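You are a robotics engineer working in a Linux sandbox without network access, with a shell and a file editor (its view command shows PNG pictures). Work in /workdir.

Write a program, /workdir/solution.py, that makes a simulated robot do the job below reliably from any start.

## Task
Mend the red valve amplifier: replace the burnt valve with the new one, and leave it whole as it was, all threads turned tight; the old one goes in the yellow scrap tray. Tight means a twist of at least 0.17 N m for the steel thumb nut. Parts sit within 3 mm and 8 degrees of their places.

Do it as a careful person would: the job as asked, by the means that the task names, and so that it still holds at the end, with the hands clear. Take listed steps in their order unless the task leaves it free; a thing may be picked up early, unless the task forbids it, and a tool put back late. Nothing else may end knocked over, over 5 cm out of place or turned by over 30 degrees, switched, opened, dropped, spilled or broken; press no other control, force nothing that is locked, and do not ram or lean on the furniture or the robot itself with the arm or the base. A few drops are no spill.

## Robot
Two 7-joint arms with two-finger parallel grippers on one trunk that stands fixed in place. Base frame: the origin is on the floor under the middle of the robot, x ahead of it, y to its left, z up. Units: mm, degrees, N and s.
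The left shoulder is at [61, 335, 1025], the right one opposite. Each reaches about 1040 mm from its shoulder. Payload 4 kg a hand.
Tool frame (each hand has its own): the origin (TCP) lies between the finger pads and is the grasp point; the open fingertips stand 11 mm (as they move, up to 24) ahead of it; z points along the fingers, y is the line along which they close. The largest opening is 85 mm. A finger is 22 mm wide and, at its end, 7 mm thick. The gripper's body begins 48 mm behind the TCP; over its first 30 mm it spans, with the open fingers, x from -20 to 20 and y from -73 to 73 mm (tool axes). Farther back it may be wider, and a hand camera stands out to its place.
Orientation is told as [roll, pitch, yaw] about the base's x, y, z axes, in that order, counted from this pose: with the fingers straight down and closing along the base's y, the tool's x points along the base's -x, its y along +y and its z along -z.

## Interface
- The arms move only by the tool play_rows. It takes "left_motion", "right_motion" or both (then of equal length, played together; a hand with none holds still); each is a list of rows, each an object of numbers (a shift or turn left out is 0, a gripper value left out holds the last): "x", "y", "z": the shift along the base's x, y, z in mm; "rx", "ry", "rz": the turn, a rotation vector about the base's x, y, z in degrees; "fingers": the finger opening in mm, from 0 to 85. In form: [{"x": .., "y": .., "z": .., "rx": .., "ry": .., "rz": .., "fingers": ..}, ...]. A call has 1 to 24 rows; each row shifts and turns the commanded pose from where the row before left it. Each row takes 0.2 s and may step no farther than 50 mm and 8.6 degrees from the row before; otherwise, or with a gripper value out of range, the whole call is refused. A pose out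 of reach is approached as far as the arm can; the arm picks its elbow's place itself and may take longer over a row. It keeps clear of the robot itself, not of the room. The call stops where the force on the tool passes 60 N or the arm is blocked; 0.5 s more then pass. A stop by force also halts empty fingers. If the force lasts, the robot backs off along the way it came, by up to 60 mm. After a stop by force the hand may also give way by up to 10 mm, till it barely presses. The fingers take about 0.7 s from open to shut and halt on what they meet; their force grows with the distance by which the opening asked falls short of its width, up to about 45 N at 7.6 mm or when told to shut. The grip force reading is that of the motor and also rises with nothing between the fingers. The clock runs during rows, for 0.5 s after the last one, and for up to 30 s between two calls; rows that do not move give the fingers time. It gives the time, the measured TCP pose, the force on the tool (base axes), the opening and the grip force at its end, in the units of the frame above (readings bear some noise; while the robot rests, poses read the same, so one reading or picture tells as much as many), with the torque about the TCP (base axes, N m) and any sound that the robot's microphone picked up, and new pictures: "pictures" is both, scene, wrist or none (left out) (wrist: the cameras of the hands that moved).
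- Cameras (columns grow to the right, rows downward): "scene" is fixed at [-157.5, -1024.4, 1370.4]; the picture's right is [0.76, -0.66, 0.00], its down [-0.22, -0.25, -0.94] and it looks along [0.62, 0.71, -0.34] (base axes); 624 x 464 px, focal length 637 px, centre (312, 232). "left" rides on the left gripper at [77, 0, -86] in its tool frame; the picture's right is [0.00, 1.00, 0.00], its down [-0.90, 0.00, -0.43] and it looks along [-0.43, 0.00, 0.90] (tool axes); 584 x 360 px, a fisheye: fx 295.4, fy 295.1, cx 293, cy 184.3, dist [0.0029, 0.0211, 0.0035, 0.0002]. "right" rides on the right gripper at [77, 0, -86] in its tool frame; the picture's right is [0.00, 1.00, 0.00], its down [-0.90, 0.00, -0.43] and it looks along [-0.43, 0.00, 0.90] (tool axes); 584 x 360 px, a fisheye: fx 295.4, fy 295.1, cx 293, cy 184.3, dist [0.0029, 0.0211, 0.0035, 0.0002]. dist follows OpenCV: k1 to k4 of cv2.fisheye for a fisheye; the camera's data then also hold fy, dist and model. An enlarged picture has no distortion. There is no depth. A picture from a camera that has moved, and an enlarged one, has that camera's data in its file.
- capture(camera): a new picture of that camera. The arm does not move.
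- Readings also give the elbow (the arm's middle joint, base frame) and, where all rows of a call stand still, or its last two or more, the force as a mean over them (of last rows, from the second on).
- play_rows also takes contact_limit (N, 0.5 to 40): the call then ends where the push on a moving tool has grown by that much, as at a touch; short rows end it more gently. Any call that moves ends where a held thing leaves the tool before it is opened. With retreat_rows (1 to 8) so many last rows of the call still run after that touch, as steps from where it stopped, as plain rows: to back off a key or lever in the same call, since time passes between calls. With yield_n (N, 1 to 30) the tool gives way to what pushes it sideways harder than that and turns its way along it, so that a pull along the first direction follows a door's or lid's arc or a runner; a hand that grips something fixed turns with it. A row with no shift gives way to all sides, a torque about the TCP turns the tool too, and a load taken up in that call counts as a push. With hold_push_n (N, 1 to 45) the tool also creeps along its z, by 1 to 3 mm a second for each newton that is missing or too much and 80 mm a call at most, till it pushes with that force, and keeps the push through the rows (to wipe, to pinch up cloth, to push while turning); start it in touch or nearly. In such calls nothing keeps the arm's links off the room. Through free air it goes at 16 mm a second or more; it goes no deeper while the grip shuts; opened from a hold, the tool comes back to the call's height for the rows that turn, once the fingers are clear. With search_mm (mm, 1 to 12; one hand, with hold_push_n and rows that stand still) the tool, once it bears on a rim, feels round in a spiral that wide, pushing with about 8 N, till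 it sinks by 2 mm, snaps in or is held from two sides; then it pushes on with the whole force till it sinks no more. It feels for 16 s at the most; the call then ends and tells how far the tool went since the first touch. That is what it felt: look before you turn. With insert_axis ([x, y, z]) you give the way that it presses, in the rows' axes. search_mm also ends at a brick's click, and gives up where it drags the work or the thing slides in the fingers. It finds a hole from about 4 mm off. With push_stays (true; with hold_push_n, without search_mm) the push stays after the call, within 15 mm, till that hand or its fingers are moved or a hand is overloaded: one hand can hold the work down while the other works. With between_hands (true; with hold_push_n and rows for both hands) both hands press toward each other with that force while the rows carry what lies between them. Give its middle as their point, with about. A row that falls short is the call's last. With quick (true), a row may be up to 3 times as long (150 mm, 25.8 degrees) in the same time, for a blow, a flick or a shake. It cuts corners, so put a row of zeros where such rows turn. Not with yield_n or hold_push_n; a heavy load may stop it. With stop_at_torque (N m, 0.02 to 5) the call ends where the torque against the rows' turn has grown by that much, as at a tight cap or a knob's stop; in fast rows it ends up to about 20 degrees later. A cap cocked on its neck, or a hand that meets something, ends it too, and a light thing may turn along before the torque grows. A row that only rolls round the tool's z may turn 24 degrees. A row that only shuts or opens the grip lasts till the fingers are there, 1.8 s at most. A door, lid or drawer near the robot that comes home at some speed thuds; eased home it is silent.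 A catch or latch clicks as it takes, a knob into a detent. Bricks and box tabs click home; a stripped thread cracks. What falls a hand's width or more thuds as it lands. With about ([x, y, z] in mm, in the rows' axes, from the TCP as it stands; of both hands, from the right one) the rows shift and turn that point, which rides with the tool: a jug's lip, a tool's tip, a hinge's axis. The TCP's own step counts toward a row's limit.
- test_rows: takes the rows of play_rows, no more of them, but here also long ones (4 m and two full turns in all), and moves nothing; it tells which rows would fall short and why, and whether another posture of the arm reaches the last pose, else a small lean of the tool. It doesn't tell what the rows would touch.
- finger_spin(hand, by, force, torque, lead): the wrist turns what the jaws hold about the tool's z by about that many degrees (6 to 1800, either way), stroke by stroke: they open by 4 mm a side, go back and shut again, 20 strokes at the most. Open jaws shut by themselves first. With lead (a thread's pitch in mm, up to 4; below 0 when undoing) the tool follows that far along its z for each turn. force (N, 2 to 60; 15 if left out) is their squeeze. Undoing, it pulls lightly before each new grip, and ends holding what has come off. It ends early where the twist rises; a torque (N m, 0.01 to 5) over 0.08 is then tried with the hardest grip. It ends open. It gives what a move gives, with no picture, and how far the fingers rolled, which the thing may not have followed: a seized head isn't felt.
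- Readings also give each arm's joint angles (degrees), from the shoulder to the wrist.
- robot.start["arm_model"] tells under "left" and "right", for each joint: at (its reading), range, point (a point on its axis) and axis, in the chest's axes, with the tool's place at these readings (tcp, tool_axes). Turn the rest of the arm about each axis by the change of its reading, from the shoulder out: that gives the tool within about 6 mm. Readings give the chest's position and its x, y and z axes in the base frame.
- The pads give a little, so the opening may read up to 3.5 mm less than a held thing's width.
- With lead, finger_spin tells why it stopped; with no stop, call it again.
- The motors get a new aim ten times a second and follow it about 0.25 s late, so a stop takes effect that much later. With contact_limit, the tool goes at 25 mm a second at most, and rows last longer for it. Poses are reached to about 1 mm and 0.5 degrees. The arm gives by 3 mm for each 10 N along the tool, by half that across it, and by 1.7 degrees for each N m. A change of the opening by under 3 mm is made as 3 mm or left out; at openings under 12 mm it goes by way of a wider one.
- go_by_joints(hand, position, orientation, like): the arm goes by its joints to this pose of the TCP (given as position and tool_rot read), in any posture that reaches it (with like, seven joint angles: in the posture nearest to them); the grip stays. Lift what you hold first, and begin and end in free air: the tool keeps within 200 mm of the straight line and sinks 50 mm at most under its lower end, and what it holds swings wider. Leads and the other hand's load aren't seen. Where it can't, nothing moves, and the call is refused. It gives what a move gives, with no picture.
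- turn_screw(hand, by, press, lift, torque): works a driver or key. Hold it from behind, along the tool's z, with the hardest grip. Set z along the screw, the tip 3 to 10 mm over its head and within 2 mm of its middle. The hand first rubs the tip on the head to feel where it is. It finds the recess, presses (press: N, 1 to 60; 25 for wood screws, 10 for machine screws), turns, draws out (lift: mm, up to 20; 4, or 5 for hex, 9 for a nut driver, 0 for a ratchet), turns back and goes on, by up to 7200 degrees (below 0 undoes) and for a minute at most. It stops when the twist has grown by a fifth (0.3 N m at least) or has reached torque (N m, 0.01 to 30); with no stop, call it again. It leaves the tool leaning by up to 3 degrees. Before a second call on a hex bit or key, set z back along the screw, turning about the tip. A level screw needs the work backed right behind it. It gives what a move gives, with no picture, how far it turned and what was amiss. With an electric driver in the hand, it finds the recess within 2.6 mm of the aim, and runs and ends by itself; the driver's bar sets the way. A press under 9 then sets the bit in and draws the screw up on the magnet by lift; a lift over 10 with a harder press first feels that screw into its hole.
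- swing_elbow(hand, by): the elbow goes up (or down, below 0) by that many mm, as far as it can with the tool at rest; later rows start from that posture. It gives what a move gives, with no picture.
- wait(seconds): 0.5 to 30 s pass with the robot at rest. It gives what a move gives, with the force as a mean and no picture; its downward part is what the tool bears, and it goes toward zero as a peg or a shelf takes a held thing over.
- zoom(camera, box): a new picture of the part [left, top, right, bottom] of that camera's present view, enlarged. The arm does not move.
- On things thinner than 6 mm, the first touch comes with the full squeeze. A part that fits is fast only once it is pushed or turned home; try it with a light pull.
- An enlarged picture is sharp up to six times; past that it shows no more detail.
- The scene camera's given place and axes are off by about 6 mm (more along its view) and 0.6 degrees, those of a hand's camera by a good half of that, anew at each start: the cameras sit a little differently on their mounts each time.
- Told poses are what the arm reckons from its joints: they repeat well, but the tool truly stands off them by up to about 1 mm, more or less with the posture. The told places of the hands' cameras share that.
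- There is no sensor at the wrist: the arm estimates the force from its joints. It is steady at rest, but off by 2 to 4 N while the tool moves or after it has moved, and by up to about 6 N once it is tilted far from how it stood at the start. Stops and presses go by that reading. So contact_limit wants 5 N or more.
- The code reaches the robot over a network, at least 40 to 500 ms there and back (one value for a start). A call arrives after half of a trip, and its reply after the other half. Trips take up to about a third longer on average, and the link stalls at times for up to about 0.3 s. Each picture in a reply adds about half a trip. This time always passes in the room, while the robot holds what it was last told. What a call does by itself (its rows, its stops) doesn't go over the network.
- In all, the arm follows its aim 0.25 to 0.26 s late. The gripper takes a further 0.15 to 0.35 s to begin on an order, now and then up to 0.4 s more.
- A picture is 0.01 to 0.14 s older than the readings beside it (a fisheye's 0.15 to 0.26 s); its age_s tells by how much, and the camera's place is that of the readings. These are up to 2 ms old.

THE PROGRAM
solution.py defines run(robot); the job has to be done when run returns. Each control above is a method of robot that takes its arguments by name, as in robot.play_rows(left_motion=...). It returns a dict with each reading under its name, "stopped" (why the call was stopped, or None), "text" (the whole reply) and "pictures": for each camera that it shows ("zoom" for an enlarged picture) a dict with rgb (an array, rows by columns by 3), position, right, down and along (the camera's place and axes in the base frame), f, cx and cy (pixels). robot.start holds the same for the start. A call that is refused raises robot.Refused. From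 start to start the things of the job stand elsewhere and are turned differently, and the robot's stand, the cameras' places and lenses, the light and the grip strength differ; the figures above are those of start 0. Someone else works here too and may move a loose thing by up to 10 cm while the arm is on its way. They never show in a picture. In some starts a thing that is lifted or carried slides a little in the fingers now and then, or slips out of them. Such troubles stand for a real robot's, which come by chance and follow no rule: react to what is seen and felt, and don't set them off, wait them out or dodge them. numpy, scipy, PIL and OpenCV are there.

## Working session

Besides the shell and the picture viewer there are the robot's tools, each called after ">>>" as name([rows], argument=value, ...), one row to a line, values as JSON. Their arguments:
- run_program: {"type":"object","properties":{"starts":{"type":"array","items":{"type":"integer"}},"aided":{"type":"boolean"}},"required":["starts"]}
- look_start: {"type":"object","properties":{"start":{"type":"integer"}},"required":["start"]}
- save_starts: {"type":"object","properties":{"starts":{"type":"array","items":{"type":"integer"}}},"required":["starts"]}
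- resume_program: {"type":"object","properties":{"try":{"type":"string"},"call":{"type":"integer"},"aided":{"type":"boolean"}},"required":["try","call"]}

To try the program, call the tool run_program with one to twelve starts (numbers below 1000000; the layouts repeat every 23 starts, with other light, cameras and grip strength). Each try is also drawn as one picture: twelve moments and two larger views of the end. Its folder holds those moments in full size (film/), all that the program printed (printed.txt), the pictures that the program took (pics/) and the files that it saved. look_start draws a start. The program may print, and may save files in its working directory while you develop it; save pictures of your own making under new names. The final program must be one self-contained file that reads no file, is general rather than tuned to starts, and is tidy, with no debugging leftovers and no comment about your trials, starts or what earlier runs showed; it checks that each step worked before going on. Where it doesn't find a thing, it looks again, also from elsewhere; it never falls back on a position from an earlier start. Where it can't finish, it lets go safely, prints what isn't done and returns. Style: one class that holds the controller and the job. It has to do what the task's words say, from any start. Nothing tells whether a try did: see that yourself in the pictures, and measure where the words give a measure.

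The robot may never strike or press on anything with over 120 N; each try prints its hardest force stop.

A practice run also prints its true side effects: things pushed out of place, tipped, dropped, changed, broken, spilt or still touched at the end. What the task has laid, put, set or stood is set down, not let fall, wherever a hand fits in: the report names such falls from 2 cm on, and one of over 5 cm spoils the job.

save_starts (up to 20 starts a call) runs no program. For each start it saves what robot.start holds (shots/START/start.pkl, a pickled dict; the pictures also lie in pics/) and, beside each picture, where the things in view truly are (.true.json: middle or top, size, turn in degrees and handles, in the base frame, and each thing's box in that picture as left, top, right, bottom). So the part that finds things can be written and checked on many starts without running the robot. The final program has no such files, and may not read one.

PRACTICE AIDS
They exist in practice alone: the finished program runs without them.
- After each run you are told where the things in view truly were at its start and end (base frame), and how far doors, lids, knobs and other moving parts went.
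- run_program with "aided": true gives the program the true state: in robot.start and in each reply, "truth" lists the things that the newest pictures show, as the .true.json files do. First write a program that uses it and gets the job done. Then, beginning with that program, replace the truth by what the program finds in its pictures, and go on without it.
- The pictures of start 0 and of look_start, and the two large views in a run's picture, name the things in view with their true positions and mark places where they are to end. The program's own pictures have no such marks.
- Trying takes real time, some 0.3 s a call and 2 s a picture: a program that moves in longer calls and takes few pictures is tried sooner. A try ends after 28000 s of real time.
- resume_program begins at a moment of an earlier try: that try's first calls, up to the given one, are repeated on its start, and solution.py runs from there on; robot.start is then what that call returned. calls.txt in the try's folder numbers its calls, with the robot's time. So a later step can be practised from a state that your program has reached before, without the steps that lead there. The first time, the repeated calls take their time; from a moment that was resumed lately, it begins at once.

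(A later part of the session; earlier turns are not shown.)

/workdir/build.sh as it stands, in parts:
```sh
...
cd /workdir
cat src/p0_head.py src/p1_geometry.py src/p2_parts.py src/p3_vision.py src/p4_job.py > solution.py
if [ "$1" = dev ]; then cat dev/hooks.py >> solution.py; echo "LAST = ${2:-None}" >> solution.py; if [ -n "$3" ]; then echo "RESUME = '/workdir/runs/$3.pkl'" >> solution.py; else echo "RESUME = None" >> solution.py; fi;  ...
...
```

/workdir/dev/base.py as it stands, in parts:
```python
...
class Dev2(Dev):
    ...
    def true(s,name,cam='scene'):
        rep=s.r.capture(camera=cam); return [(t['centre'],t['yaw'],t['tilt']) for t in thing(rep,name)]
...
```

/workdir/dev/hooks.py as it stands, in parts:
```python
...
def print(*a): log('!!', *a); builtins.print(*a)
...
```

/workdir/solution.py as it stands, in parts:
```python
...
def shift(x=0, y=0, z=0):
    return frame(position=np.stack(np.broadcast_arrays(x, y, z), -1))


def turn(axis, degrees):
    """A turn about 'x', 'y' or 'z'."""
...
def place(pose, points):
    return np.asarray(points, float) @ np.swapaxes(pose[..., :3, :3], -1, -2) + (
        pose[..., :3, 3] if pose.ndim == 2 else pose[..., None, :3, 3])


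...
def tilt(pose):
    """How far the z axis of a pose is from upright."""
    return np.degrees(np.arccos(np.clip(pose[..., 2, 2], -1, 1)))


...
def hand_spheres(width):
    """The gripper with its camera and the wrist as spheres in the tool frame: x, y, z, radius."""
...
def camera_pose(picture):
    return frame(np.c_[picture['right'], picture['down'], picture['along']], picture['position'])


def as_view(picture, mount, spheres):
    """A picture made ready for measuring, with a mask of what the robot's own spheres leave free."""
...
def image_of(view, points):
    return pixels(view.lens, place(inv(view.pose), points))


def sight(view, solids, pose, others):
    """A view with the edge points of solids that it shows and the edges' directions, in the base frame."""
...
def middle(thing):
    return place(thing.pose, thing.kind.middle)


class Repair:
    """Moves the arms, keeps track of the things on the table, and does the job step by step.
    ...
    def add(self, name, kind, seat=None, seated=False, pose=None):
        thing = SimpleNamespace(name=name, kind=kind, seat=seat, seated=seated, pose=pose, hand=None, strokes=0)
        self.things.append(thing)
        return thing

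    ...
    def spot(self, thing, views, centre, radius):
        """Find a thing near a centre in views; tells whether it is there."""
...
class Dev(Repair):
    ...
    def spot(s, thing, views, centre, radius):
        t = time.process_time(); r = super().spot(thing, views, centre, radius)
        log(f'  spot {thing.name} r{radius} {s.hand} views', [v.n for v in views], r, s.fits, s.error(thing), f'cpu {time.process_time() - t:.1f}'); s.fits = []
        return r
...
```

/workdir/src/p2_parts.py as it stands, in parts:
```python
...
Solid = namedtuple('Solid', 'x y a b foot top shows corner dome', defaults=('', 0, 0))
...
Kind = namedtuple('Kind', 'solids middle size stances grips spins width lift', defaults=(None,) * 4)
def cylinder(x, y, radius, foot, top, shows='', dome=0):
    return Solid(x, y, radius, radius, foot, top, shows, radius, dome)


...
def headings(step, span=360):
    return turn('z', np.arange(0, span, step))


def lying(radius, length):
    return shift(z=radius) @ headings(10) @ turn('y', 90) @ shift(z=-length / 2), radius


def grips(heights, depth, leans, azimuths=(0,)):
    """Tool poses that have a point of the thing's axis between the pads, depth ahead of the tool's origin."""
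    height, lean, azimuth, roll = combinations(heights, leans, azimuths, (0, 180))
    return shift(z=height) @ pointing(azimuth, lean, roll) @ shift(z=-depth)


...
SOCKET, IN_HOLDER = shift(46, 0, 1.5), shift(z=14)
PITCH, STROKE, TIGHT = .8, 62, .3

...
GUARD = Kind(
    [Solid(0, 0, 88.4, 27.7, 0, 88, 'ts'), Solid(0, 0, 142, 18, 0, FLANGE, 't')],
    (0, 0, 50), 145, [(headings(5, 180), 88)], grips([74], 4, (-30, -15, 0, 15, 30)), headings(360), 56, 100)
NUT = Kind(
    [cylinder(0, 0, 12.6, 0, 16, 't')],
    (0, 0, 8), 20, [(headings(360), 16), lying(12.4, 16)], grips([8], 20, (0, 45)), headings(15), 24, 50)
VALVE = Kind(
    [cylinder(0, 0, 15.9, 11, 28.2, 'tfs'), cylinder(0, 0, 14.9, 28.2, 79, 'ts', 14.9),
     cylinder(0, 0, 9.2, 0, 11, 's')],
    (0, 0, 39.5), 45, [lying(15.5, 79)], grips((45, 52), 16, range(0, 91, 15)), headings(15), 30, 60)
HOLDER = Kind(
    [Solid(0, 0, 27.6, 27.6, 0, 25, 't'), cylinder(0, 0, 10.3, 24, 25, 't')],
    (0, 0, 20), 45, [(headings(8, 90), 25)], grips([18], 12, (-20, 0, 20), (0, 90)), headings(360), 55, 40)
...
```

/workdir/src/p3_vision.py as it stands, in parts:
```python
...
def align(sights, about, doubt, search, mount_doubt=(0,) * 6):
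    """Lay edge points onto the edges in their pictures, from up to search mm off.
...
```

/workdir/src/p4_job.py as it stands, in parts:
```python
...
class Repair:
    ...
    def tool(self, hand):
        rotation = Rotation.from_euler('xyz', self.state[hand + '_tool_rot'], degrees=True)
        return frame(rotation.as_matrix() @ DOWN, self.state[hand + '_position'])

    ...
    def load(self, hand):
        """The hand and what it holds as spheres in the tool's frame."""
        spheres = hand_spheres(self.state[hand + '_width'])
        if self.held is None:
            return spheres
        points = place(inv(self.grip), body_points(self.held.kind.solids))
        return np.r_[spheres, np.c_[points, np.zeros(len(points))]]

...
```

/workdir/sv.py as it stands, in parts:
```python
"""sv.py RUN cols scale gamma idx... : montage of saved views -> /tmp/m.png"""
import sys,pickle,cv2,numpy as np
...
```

```bash
cd /workdir && cat runs/020_start0/log.txt
```

```text
at [ 617.1 -150.2  826.5] 36.0
back [ -0.4  -0.6  -0.4   0.3   0.1 -35.2] nut -92.0 w 36.0 F [-0.1, 1.0, -0.9] T 0.05 t 166.2
shut [ -0.5   0.2   0.    0.4   0.1 -34.8] nut -92.0 w 24.5 F [0.0, 1.4, 1.2] T 0.13 t 168.1
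turn [-0.2  0.2 -0.2  0.1  0.  35.3] nut -24.0 w 24.5 F [-0.4, -0.4, -3.5] T -0.15 t 170.0
open [-0.1  0.2  0.   0.1 -0.1 35.3] nut  w 32.0 F [0.1, 0.7, -2.5] T -0.13 t 171.7
back [  0.5   0.3   0.9  -0.   -0.1 -35.1] nut -24.0 w 32.0 F [-0.1, -0.7, 0.1] T -0.14 t 173.4
shut [ -0.8   0.3   0.5   0.    0.1 -34.8] nut -24.0 w 24.5 F [-0.6, 0.9, 0.2] T -0.1 t 175.1
turn [-0.7  0.5  0.2 -0.1 -0.1 34.9] nut 53.0 w 23.2 F [-0.9, 1.7, -1.5] T 0.01 t 177.0
open [-0.5  0.2  0.1 -0.1 -0.1 35.3] nut  w 32.0 F [-1.9, 2.0, -0.2] T -0.08 t 178.7
back [ -0.6   0.8  -0.6  -0.    0.2 -34.9] nut 53.0 w 32.0 F [1.2, -0.2, 0.2] T 0.08 t 181.1
shut [ -0.9  -0.3  -0.3   0.1   0.2 -34.9] nut 53.0 w 24.8 F [-0.3, 0.5, 0.6] T 0.15 t 183.0
turn [-0.2 -0.1 -0.6 -0.2 -0.1 35. ] nut 123.0 w 24.8 F [0.6, 2.2, 0.3] T -0.08 t 185.0
open [-0.4  0.4 -0.3 -0.1 -0.  35.1] nut  w 32.5 F [-0.3, 2.8, -1.6] T -0.09 t 186.7
back [  0.    0.3   0.1   0.1   0.3 -35.2] nut 123.0 w 32.5 F [1.1, 1.9, 1.4] T -0.27 t 188.3
whole [ -0.2   0.3   0.2  -0.2  -0.  -35. ] nut -169.0 w 32.0 F [1.7, 0.0, -2.2] T -0.27 t 192.5
whole [ -0.3   0.2  -0.1  -0.    0.2 -35.3] nut -100.0 w 32.5 F [-1.2, -0.1, -1.7] T -0.14 t 196.5
whole [ -0.8  -0.6  -0.3   0.1   0.3 -35.4] nut -35.0 w 32.0 F [-1.0, 0.5, -2.2] T -0.14 t 200.6
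whole [ -0.6   0.3   0.    0.1   0.2 -35.2] nut 35.0 w 32.5 F [1.2, 1.6, 0.4] T -0.15 t 204.7
whole [ -0.5   0.4  -0.2   0.5   0.1 -35.2] nut 101.0 w 32.0 F [1.6, 2.3, -1.1] T -0.23 t 208.7
three [ -0.7   0.5   0.    0.    0.  -34.9] nut -55.0 w 32.5 F [0.9, 0.9, -0.5] T 0.06 t 219.9
three [ -0.5  -0.2   0.3  -0.1  -0.1 -35.3] nut 145.0 w 32.0 F [-1.6, 1.9, 0.4] T -0.22 t 230.6
three [ -0.3  -0.8   0.   -0.1   0.  -35.3] nut -9.0 w 32.5 F [0.5, 1.9, 0.2] T -0.11 t 241.3
two paused [ -0.2  -0.4  -0.3  -0.    0.2 -35.1] nut 125.0 w 32.5 F [-1.3, 2.4, 1.3] T -0.06 t 249.5
two paused [ -1.    0.1  -0.4   0.3   0.1 -34.9] nut -99.0 w 32.5 F [0.6, 2.4, -0.4] T -0.05 t 257.7
```

```bash
cd /workdir && python - <<'E'
import pickle,json,glob,numpy as np
st=pickle.load(open('shots/0/start.pkl','rb'))
print(st['arm_model']['right']['range'], st['arm_model']['left']['range'])
def T(n):
    out={}
    for f in glob.glob(f'shots/{n}/pics/*.true.json'):
        j=json.load(open(f)); j=j if isinstance(j,list) else j.get('things',j.get('truth'))
        for t in j: out[t['name']]=t
    return out
for n in range(23):
    t=T(n); 
    if n+23<43: t={**T(n+23),**t}
    a=t['red valve amplifier']; y=np.radians(a['yaw']); R=np.array([[np.cos(y),np.sin(y)],[-np.sin(y),np.cos(y)]])
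    loc=lambda k: (R@(np.array(t[k].get('centre',t[k].get('top')))[:2]-a['centre'][:2])+[0,29]).round() if k in t else None
    print(n,a['centre'][:2],a['yaw'],'valve',loc('new valve'),t.get('new valve',{}).get('tilt'),'holder',loc('wooden valve holder'),'tray',loc('yellow scrap tray'),[k for k in t if k not in('red valve amplifier','new valve','wooden valve holder','yellow scrap tray','black valve guard','small valve','steel thumb nut','burnt valve')])
E
```

```text
[[-175.0, 175.0], [-126.0, 126.0], [-175.0, 175.0], [2.0, 145.0], [-175.0, 175.0], [-117.0, 117.0], [-175.0, 175.0]] [[-175.0, 175.0], [-126.0, 126.0], [-175.0, 175.0], [2.0, 145.0], [-175.0, 175.0], [-117.0, 117.0], [-175.0, 175.0]]
0 [650.0, -24.0] -92.0 valve [380. 161.] 91 holder None tray [-228.  301.] ['blue cloth']
1 [690.0, 45.0] -89.0 valve [243.  10.] 91 holder [288. -13.] tray [-205.  283.] ['blue cloth']
2 [654.0, 31.0] -87.0 valve [298.  90.] 91 holder [310.   5.] tray [-206.  237.] ['blue cloth']
3 [627.0, 31.0] -105.0 valve [325. 205.] 91 holder [305. 105.] tray [-225.  221.] ['blue cloth']
4 [679.0, 57.0] -75.0 valve [362. -72.] 91 holder None tray [-64. 299.] []
5 [682.0, 28.0] -88.0 valve [347.   7.] 91 holder None tray [-174.  282.] []
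6 [605.0, 7.0] -79.0 valve [229.  78.] 91 holder [261.  24.] tray [-212.  364.] ['blue cloth']
7 [627.0, 45.0] -75.0 valve [ 321. -138.] 91 holder [301. -15.] tray [-89. 306.] ['blue cloth']
8 [671.0, -60.0] -96.0 valve [235. 136.] 91 holder None tray [-255.  215.] []
9 [622.0, 44.0] -77.0 valve [246. -78.] 91 holder [280. -34.] tray [-188.  317.] ['blue cloth']
10 [550.0, -392.0] -143.0 valve [279. 107.] 91 holder [311.  66.] tray [-258.  268.] []
11 [613.0, 23.0] -106.0 valve [328. 156.] 91 holder [274. 146.] tray [-238.  231.] ['blue cloth']
12 [653.0, -7.0] -86.0 valve [220. -28.] 91 holder [283.  47.] tray [-149.  271.] ['blue cloth']
13 [608.0, 22.0] -87.0 valve [426.  70.] 91 holder [395.  21.] tray [-121.  307.] ['blue cloth']
14 [638.0, -21.0] -82.0 valve [269.  36.] 0 holder [269.  36.] tray [-177.  301.] ['blue cloth']
15 [581.0, 72.0] -82.0 valve [353.  70.] 91 holder [334.  25.] tray [-78. 292.] ['blue cloth']
16 [698.0, -111.0] -103.0 valve [313. -23.] 91 holder None tray [-307.  118.] []
17 [650.0, -113.0] -79.0 valve [245.   3.] 91 holder [225. -44.] tray [-260.  305.] []
18 [481.0, -396.0] -145.0 valve [295. 138.] 91 holder [215. 110.] tray [-243.  204.] []
19 [657.0, 49.0] -74.0 valve [312. -28.] 91 holder None tray [-113.  333.] []
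20 [626.0, 23.0] -92.0 valve [356.  -5.] 91 holder [284.  48.] tray [-231.  241.] []
21 [643.0, -3.0] -95.0 valve [257.  65.] 0 holder [257.  65.] tray [-267.  236.] ['blue cloth']
22 [630.0, 48.0] -75.0 valve [333.  -4.] 91 holder [359. -49.] tray [-55. 294.] ['blue cloth']
```

```bash
cd /workdir && cat dev/e7.py | head -60; cat dev/e8.py; grep -h "force on the tool changed" runs/01[0-4]*/printed.txt | head -2 | cut -c1-400
```

```text
def run(robot):
    d=Dev2(robot)
    d.move('right',[616,-149,950],ori(0,0,-92))
    d.move('right',[520,-200,950],ori(0,0,-92))
    p=d.cap('right','top0')
    d.move('right',[650,-240,950],ori(0,0,-92))
    d.move('right',[650,-240,790],ori(0,0,-92))
    d.move('right',[650,-240,770],step=3,contact_limit=6)
    d.play('right',[{'fingers':40},{'z':40},{'z':40},{'z':40},{'z':40},{'z':40}])
    d.move('right',[450,-300,1050],ori(0,0,-92))
    d.move('left',[625,103,950],ori(0,0,88-31),fingers=36)
    z=828
    for k in range(50):
        d.quiet=True
        d.move('left',[625,103,z],ori(0,0,88-31))
        d.play('left',[{'fingers':0}]+[{'rz':15.5,'z':0.03}]*4+[{}])
        z+=0.12
        z0=d.last['left_position'][2]
        if k>33:
            d.play('left',[{'z':4},{},{}])
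            print(k,d.last['left_position'],z0)
            if d.last['left_position'][2]>z0+2.5: break
            d.play('left',[{'z':-4}])
        d.play('left',[{'fingers':33}])
    d.quiet=False
    d.play('left',[{'z':10},{'z':10},{'z':40},{'z':40}])
    d.move('left',[560,180,930],ori(0,0,88))
    d.move('left',[560,180,790],ori(0,0,88))
    d.move('left',[560,180,770],step=3,contact_limit=6)
    d.play('left',[{'fingers':40},{'z':40},{'z':40},{'z':40},{'z':40},{'z':40}])
    d.move('left',[450,300,1050],ori(0,0,88))
    d.move('right',[620,-23,960],ori(0,0,-92),fingers=80)
    d.move('right',[620,-23,880],ori(0,0,-92))
    d.play('right',[{'fingers':0},{},{}])
    for k in range(3): d.play('right',[{'z':5},{},{}])
    d.move('right',[620,-23,985],step=20)
    print(d.true('guard'))
    p=d.cap('scene','s1');  d.zoomat('scene',p,[620,-23,880],100,'s1z')
    p=d.cap('right','g1')
    d.move('right',[580,-520,985],ori(0,0,-92-0))
    d.move('right',[580,-520,850])
    d.move('right',[580,-520,825],step=3,contact_limit=6)
    d.play('right',[{'fingers':80},{'z':40},{'z':40},{'z':40},{'z':40}])
    print(d.true('guard'))
    d.move('right',[619,-69,1000],ori(0,0,-182))
    p=d.cap('right','top1'); d.zoomat('right',p,[640,-40,800],150,'top1z')
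    d.move('right',[619,-69,930],ori(0,0,-92),fingers=50)
    p=d.cap('right','v1'); d.zoomat('right',p,[619,-69,835],70,'v1z')
    d.move('right',[619,-69,865],ori(0,0,-92))
    d.play('right',[{'fingers':0},{},{}])
    for k in range(6): d.play('right',[{'z':3},{},{}])
    d.move('right',[619,-69,960],step=20)
    print(d.true('burnt'))
    p=d.cap('right','v2'); d.zoomat('right',p,[619,-69,797],40,'v2z')
    p=d.cap('scene','s2');  d.zoomat('scene',p,[619,-69,900],40,'s2z')
def run(robot):
    d=Dev2(robot)
    for dx,dy,yaw in [(0,0,-92),(0,0,-115),(0,0,-160),(1.5,0,-92),(3,0,-92),(0,4.5,-92)]:
        d.quiet=True
        d.move('right',[618.8+dx,-69.3+dy,885],ori(0,0,yaw)); d.play('right',[{}])
        print('==',dx,dy,yaw,d.last['right_position'],d.true('burnt'))
        d.quiet=False
        d.move('right',[618.8+dx,-69.3+dy,860],step=2,contact_limit=6)
        d.play('right',[{}]*8,hold_push_n=25)
        print(d.true('burnt'))
        d.play('right',[{'z':3}]*8)
        d.sync('right')
play stopped in row 9 (right hand): the force on the tool changed {} e[0. 0. 0.] right t 666.1 [620.6, -19.3, 894.4] [-0.2, -0.1, -92.3] F [1.3, 2.8, -2.5] T [-0.5, 0.18, -0.04] w 56.0 44.3 j7 34.6
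play stopped in row 8 (right hand): the force on the tool changed {} e[0. 0. 0.] right t 309.4 [616.2, -148.8, 832.5] [-0.1, -0.1, -92.3] F [0.6, 0.2, 1.6] T [-0.03, -0.06, 0.29] w 24.8 45.0 j7 30.7
```

```bash
cd /workdir && cat dev/e4.py dev/e5.py dev/e6.py; grep -l "hold_push" runs/0*/solution.py | tr '\n' ' '; sed -n 60,100p dev/base.py
```

```text
def run(robot):
    d=Dev(robot)
    d.move('right',[616,-149,950],ori(0,0,-92),fingers=36)
    for k in range(3): d.play('right',[{}])
    for k in range(4): d.play('right',[{'x':0.3}])
    for k in range(3): d.move('right',[616,-149,950],ori(0,0,-92))
    d.move('right',[616,-149,828],ori(0,0,-92-27))
    d.move('right',[616,-149,828],ori(0,0,-92-27))
    for k in range(40):
        d.play('right',[{'fingers':0}]+[{'rz':18,'z':0.05}]*3+[{}])
        if k%4==3:
            d.play('right',[{'z':4},{},{}])
            f=d.last['right_contact_force'][2]
            rep=robot.capture(camera='scene'); print(k,thing(rep,'nut')[1])
            if d.last['right_position'][2]>828+k*.15+3: break
            d.play('right',[{'z':-4}])
        d.play('right',[{'fingers':33}]+[{'rz':-18}]*3)
def run(robot):
    d=Dev(robot)
    d.show=lambda *a:None
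    d.play('right',[{'z':-4}])
    d.play('right',[{'fingers':33}])
    z=830
    for k in range(60):
        d.move('right',[616.2,-149.1,z],ori(0,0,-92-31))
        d.play('right',[{'fingers':0}]+[{'rz':15.5,'z':0.03}]*4+[{}])
        z+=0.1
        z0=d.last['right_position'][2]
        if k%2==1:
            d.play('right',[{'z':4},{},{}])
            f=d.last['right_contact_force'][2]
            rep=robot.capture(camera='scene'); t=thing(rep,'nut')[1]; print(k,t['centre'],t['yaw'],z0,d.last['right_position'][2],f,d.last['right_width'])
            if d.last['right_position'][2]>z0+2.5: break
            d.play('right',[{'z':-4}])
        d.play('right',[{'fingers':33}])
    for k in range(4):
        d.play('right',[{'z':4},{},{}]); Dev.show(d,'right')
    d.move('right',[616,-149,950],ori(0,0,-92))
    p=d.cap('right','a'); d.zoomat('right',p,[616,-149,950-22],60,'az')
    d.move('right',[616,-149,950],ori(0,0,0))
    p=d.cap('right','b'); d.zoomat('right',p,[616,-149,805],40,'bz')
def run(robot):
    d=Dev2(robot)
    d.move('right',[616,-149,850],ori(0,0,-92-31))
    d.move('right',[616,-149,825],step=3,contact_limit=6)
    print(d.true('nut')[1])
    d.quiet=True
    z=d.last['right_position'][2]
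    for k in range(44):
        rep=d.play('right',[{'rz':-0.0}]) if k==0 else None
        if k==0:
            d.play('right',[{'rz':15.5}]*4)
        d.play('right',[{'fingers':0}]+[{'rz':-15.5,'z':-0.03}]*4+[{},{}])
        z-=0.12
        L=d.last
        print(k,L['right_position'],L['right_tool_rot'][2],L['right_contact_force'],L['right_ft_torque'][2],L['right_width'],d.true('nut')[1] if k%3==0 or k>33 else '',brief(L))
        d.play('right',[{'fingers':33}])
        d.move('right',[616,-149,z],ori(0,0,-92+31))
runs/008_start0/solution.py runs/009_start0/solution.py runs/010_start0/solution.py runs/011_start0/solution.py runs/012_start0/solution.py runs/013_start0/solution.py runs/017_start0/solution.py runs/018_start0/solution.py runs/018_start3/solution.py runs/019_start0/solution.py runs/020_start0/solution.py     def __init__(s,robot):
        super().__init__(robot); s.cmd={h:s.pose(h) for h in('left','right')}; s.quiet=False
    def show(s,h,t=''):
        if not s.quiet: Dev.show(s,h,t)
    def rows(s,h,p,R=None,step=45,ang=8):
        p0,Rc=s.cmd[h]
        d=np.array(p,float)-p0
        rv=np.zeros(3) if R is None else Rot.from_matrix(R@Rc.T).as_rotvec(degrees=True)
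        n=max(1,int(np.ceil(max(np.linalg.norm(d)/step,np.linalg.norm(rv)/ang))))
        return [dict(zip(('x','y','z','rx','ry','rz'),map(float,np.r_[d,rv]/n))) for _ in range(n)]
    def play(s,h,rows,**kw):
        rep=s.note(s.r.play_rows(**{h+'_motion':rows},**kw))
        p,R=s.cmd[h]
        for r in rows:
            p=p+[r.get(k,0) for k in 'xyz']; R=Rot.from_rotvec([r.get(k,0) for k in('rx','ry','rz')],degrees=True).as_matrix()@R
        pm,Rm=s.pose(h)
        if rep['stopped'] or 'hold_push_n' in kw: p,R=pm,Rm
        s.cmd[h]=(p,R)
        s.show(h,'play %s %s e%s'%(str(rep['stopped'])[:60],{k:v for k,v in brief(rep).items() if k not in('stopped','time_s') and not k.startswith(('stopped','right j','left j'))},np.round(pm-p,1))); return rep
    def move(s,h,p,R=None,fingers=None,step=45,ang=8,**kw):
        rows=s.rows(h,p,R,step,ang)
        if fingers is not None: rows[0]['fingers']=fingers
        while rows:
            rep=s.play(h,rows[:24],**kw); rows=rows[24:]
            if rep['stopped']: break
        return rep
    def sync(s,h): s.cmd[h]=s.pose(h)
    def true(s,name,cam='scene'):
        rep=s.r.capture(camera=cam); return [(t['centre'],t['yaw'],t['tilt']) for t in thing(rep,name)]
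def fine(d,h,p,R,tol=0.5):
    q=d.quiet; d.quiet=True
    d.move(h,p,R); d.play(h,[{}])
    for k in range(3):
        pm,Rm=d.pose(h)
        if np.linalg.norm(pm-p)<tol and Rot.from_matrix(R@Rm.T).magnitude()<np.radians(.4): break
        d.sync(h); d.move(h,p,R); d.play(h,[{}])
    d.quiet=q
```

```bash
cd /workdir && rm -f dev/extra.py && python - <<'E'
import re
p=open('src/p2_parts.py').read()
old=p[p.index("NUT = Kind("):p.index("VALVE = Kind(")]
p=p.replace(old,'''NUT = Kind(
    [cylinder(0, 0, 12.6, 6, 16, 'tfs'), cylinder(0, 0, 6.5, 0, 6, 'f'), cylinder(0, 0, 2.4, 0, 16, 'tf')],
    (0, 0, 8), 20, [(headings(360), 16), lying(12, 22), (shift(z=5) @ headings(15) @ turn('y', 50), 15),
                    (shift(z=16)[None] @ turn('x', 180), 10)],
    np.r_[grips([8], 18, [0]), grips([11], 17, (45, 135))], headings(15), 24, 50)
''')
p=p.replace("PITCH, STROKE, TIGHT = .8, 62, .3","THREAD, STROKE, TIGHT = 5, 68, .2")
p=p.replace("[lying(15.5, 79)], grips","[lying(15.5, 79), (headings(360), 28)], grips")
p=p.replace("[Solid(0, 0, 27.6, 27.6, 0, 25, 't'), cylinder(0, 0, 10.3, 24, 25, 't')]","[Solid(0, 0, 27.6, 27.6, 0, 25, 't')]")
open('src/p2_parts.py','w').write(p)
E
cat > dev/off.py <<'E'
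"""offline helpers: rebuild a Repair from saved views"""
import sys, pickle, types, glob, os, time
import numpy as np, cv2
src = ''.join(open(f'/workdir/src/{n}.py').read() for n in ('p0_head', 'p1_geometry', 'p2_parts', 'p3_vision', 'p4_job'))
exec(compile(src, '/workdir/solution.py', 'exec'))
np.set_printoptions(precision=2, suppress=True, linewidth=200)
def load(run, n):
    d = pickle.load(open(f'/workdir/runs/{run}/v/{n}.pkl', 'rb'))
    d['pic']['rgb'] = cv2.imdecode(d['pic']['rgb'], 1)
    sp = hand_spheres(d['width'])
    v = as_view(d['pic'], inv(camera_pose(d['pic'])) @ d['pose'], np.c_[place(d['tool'], sp[:, :3]), sp[:, 3]]); v.d = d; v.n = n
    return v
class Fake:
    Refused = KeyError
    def __init__(s, n=0): s.start = pickle.load(open(f'/workdir/shots/{n}/start.pkl', 'rb'))
def job(run, step, view=None):
    j = Repair(Fake()); d = pickle.load(open(f'/workdir/runs/{run}/state{step}.pkl', 'rb'))
    for k, v in d.items():
        if v is not None and k not in ('things', 'time'): setattr(j, k, v)
    for k, t in enumerate(d['things']):
        if t['name'] == 'cloth': j.add('cloth', Kind([Solid(*p) for p in t['kind']], (0, 0, 0), 100, []), pose=t['pose'])
        else: vars(j.things[k]).update({a: b for a, b in t.items() if a != 'kind'})
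    if view is not None:
        for t in j.things:
            if t.name != 'cloth': t.pose, t.seated = view.d['things'][t.name]
    return j
def truth(v, name): return [t for t in v.d['truth'] or [] if name in t['name']]
def draw(v, items, gamma=.7):
    im = (255 * (v.image[..., ::-1] / 255) ** gamma).astype(np.uint8).copy()
    for solids, pose, col in items:
        _, p, _ = sight(v, solids, pose, [])
        for u in image_of(v, p): cv2.circle(im, (int(u[0]), int(u[1])), 1, col, -1)
    c = np.zeros((584, 584, 3), np.uint8); c[:im.shape[0], :im.shape[1]] = im[:584, :584]
    cv2.putText(c, str(v.n), (4, 16), 0, .55, (0, 255, 255), 1)
    return c
def montage(ims, cols, scale=1):
    ims = [cv2.resize(i, None, fx=scale, fy=scale, interpolation=cv2.INTER_AREA) for i in ims]
    while len(ims) % cols: ims.append(0 * ims[0])
    cv2.imwrite('/tmp/m.png', np.vstack([np.hstack(ims[i:i + cols]) for i in range(0, len(ims), cols)]))
E
cat > /tmp/t.py <<'E'
exec(open('/workdir/dev/off.py').read())
R='018_start0'; ims=[]
for a,b,rad in [(54,55,25),(71,72,130),(79,80,25),(81,82,130),(83,84,25)]:
    V=[load(R,a),load(R,b)]; j=job(R,7,V[0]); n=j.nuts[0]
    c=middle(n); c[2]=770
    if a==83: pass
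    n.pose=None
    f=j.fitted; S=[]
    def g(*a,**k):
        r=f(*a,**k); S.append(round(float(r[0]),2)); return r
    j.fitted=g; t=time.time()
    ok=j.spot(n,V,c,rad); print(a,ok,S,ok and (middle(n),tilt(n.pose)),[(t['centre'],t['tilt']) for t in truth(V[0],'nut')],time.time()-t)
    if ok and a in(54,79,81): ims+=[draw(v,[(NUT.solids,n.pose,(0,255,0))]) for v in V]
montage(ims,3,.8)
E
python /tmp/t.py
```

```text
54 True [0.89, 0.1, 0.09, 0.07, 0.21, 0.35, 0.37, 0.29, 0.42, 0.26, 0.48, 0.49, 0.49, 0.39, 0.14, 0.48, 0.09, 0.07, 0.1] (array([ 595.28, -293.47,  757.39]), np.float64(0.0)) [([561.0, 196.0, 758.0], 0), ([595.0, -292.0, 758.0], 0)] 1.1039350032806396
71 True [0.89, 0.27, 0.24, 0.22, 0.21, 0.34, 0.3, 0.27, 0.34, 0.25, 0.54, 0.4, 0.3, 0.31, 0.36, 0.54, 0.2, 0.22, 0.2, 0.19] (array([ 583.13, -551.53,  757.28]), np.float64(0.0)) [([561.0, 196.0, 758.0], 0), ([584.0, -551.0, 758.0], 0)] 1.9750914573669434
79 True [0.42, 0.07, 0.15, 0.09, 0.07, 0.48, 0.42, 0.3, 0.37, 0.34, 0.89, 0.33, 0.38, 0.42, 0.06, 0.35, 0.08, 0.08, 0.08, 0.05] (array([ 582.82, -567.84,  759.54]), np.float64(50.00000000000001)) [([561.0, 196.0, 758.0], 0), ([583.0, -567.0, 760.0], 50)] 1.1406488418579102
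81 True [0.41, 0.2, 0.16, 0.25, 0.22, 0.44, 0.37, 0.25, 0.22, 0.2, 0.87, 0.33, 0.33, 0.23, 0.22, 0.29, 0.23, 0.19, 0.17, 0.17] (array([ 582.53, -567.7 ,  759.57]), np.float64(49.999999999999986)) [([561.0, 196.0, 758.0], 0), ([583.0, -567.0, 760.0], 50)] 1.7164638042449951
83 False [0.14, 0.15, 0.16, 0.16, 0.16, 0.4, 0.1, 0.11, 0.29, 0.34, 0.34, 0.32, 0.3, 0.13, 0.18, 0.33, 0.29, 0.13, 0.13, 0.32] False [([561.0, 196.0, 758.0], 0), ([583.0, -567.0, 760.0], 50)] 1.040954351425171
```

View /tmp/m.png

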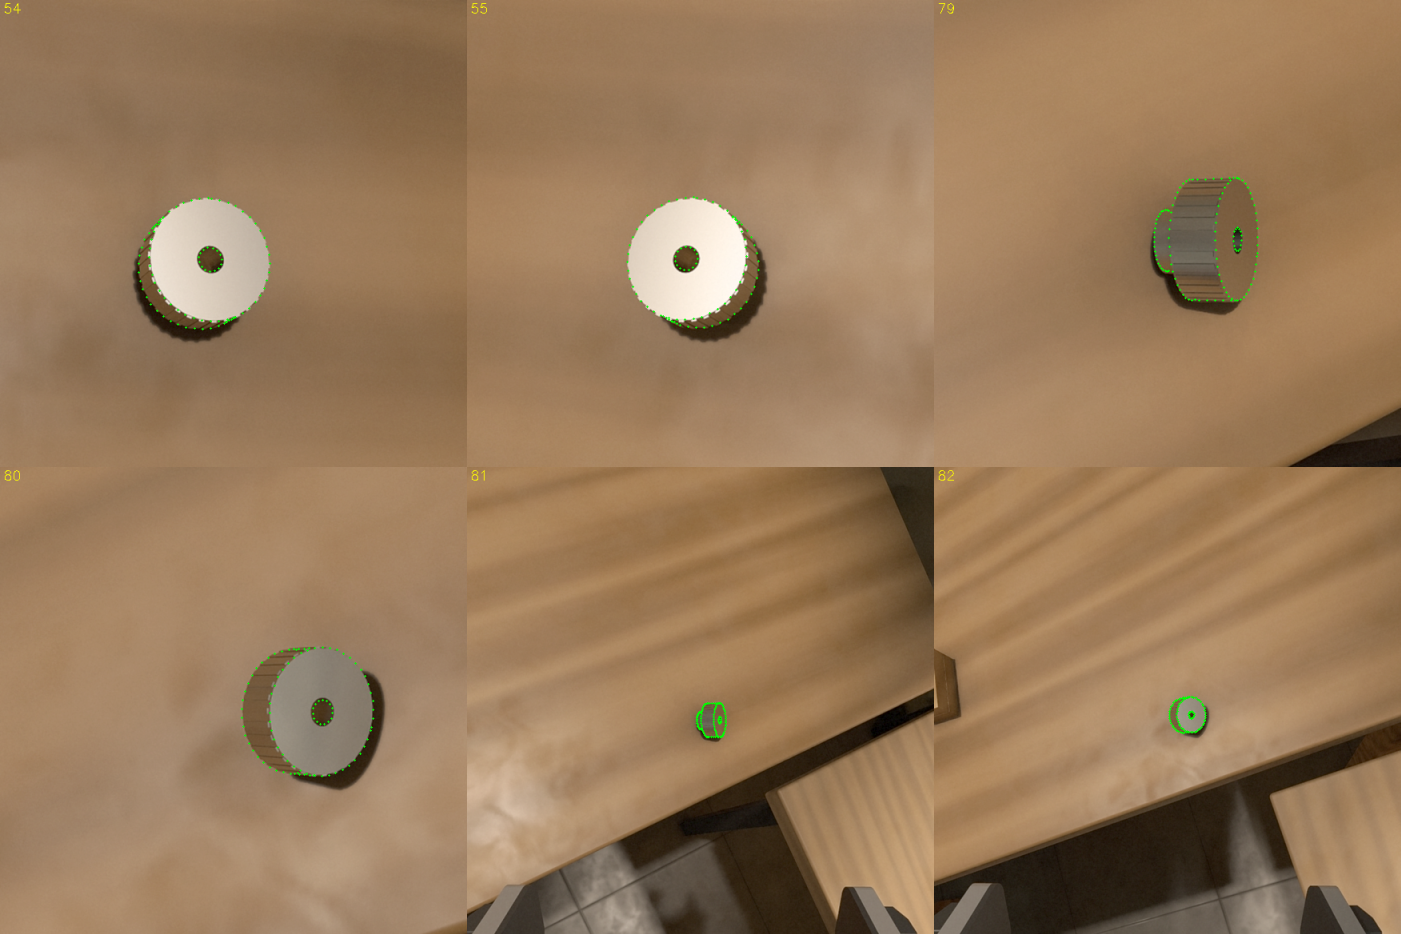

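```bash
cd /workdir && cat > /tmp/t.py <<'E'
exec(open('/workdir/dev/off.py').read())
ims=[]
for R,ns in (('018_start0',[30,33,58,36,51,41,46]),('018_start3',[30,33,36,41,46,47,53,60])):
  for n in ns:
    v=load(R,n); name=v.d['held']; kind=NUT if 'nut' in name else GUARD if name=='guard' else VALVE
    pose=v.d['things'][name][0]; tool=v.d['tool']; cen=(0,0,44) if kind is GUARD else kind.middle
    T=min([t for t in v.d['truth'] if name.split()[-1] in t['name'] and 'centre' in t],key=lambda t:norm(place(pose,cen)-t['centre']))
    e=lambda p:(tool[:3,:3].T@(place(p,cen)-T['centre']))
    out=[]; p=pose
    for search in 10,1:
        m,_,s=align([sight(v,kind.solids,p,[])],tool@shift(z=14),(4,.2,3,.3,4,.3),search); p=m@p; out+=[e(p),round(s[0],2)]
    print(R,n,name,e(pose),*out, round(tilt(p),1),T['tilt'])
    if (R[-1],n) in (('0',30),('0',36),('0',46),('3',33),('3',36),('3',41)): ims.append(draw(v,[(kind.solids,pose,(0,0,255)),(kind.solids,p,(0,255,0))],.55))
montage(ims,3,.85)
E
python /tmp/t.py
```

```text
018_start0 30 right thumb nut [-0.97 -0.64  1.4 ] [-2.02 -0.65  1.78] 0.92 [-2.18 -0.66  1.98] 0.89 0.4 0
018_start0 33 left thumb nut [-0.15  0.46  0.7 ] [-1.12  0.47  1.1 ] 0.98 [-1.34  0.48  1.35] 0.98 0.2 1
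018_start0 58 right thumb nut [-0.62 -0.35  1.9 ] [-1.26 -0.36  2.48] 0.9 [-1.45 -0.38  2.75] 0.9 0.9 1
018_start0 36 guard [ 0.5  -0.4   0.94] [-2.61 -0.39  1.86] 0.92 [-2.53 -0.4   2.13] 0.9 0.3 0
018_start0 51 guard [-1.12  0.79  2.77] [-2.42  0.79  2.99] 0.88 [-2.45  0.78  3.  ] 0.86 0.5 0
018_start0 41 burnt valve [ 0.23 -1.45  0.2 ] [-1.82 -1.4   0.55] 0.78 [-1.96 -1.35  0.67] 0.78 87.7 90
018_start0 46 new valve [-0.57 -1.36 -0.47] [-0.83 -1.39  0.57] 0.69 [-0.69 -1.42  0.97] 0.67 2.8 1
018_start3 30 right thumb nut [0.66 0.47 0.2 ] [-1.12  0.44  0.06] 0.87 [-1.29  0.42  0.28] 0.9 1.0 1
018_start3 33 left thumb nut [ 8.44 -0.16  2.2 ] [ 2.03 -0.13  0.56] 0.92 [ 1.54 -0.1   0.9 ] 0.94 0.9 0
018_start3 36 guard [-1.11  0.46 -0.42] [-2.73  0.45 -0.29] 0.87 [-2.73  0.43 -0.09] 0.87 2.0 0
018_start3 41 burnt valve [ 0.47 -0.18 -0.39] [ 0.17 -0.12  0.48] 0.81 [ 0.08 -0.07  0.6 ] 0.81 88.1 90
018_start3 46 new valve [ 0.12 -0.19 -0.48] [ 0.4  -0.22 -0.68] 0.84 [ 0.44 -0.24 -0.71] 0.85 1.2 2
018_start3 47 new valve [-0.31  0.44 -0.34] [-0.11  0.39 -0.71] 0.85 [-0.08  0.34 -0.78] 0.84 0.3 1
018_start3 53 new valve [-0.65 -0.1  -0.36] [ 0.14 -0.19 -0.23] 0.76 [ 0.18 -0.26 -0.27] 0.74 1.0 1
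018_start3 60 new valve [-0.03  0.16  0.57] [ 0.28  0.08 -0.53] 0.59 [ 0.63  0.02 -0.93] 0.55 2.8 1
```

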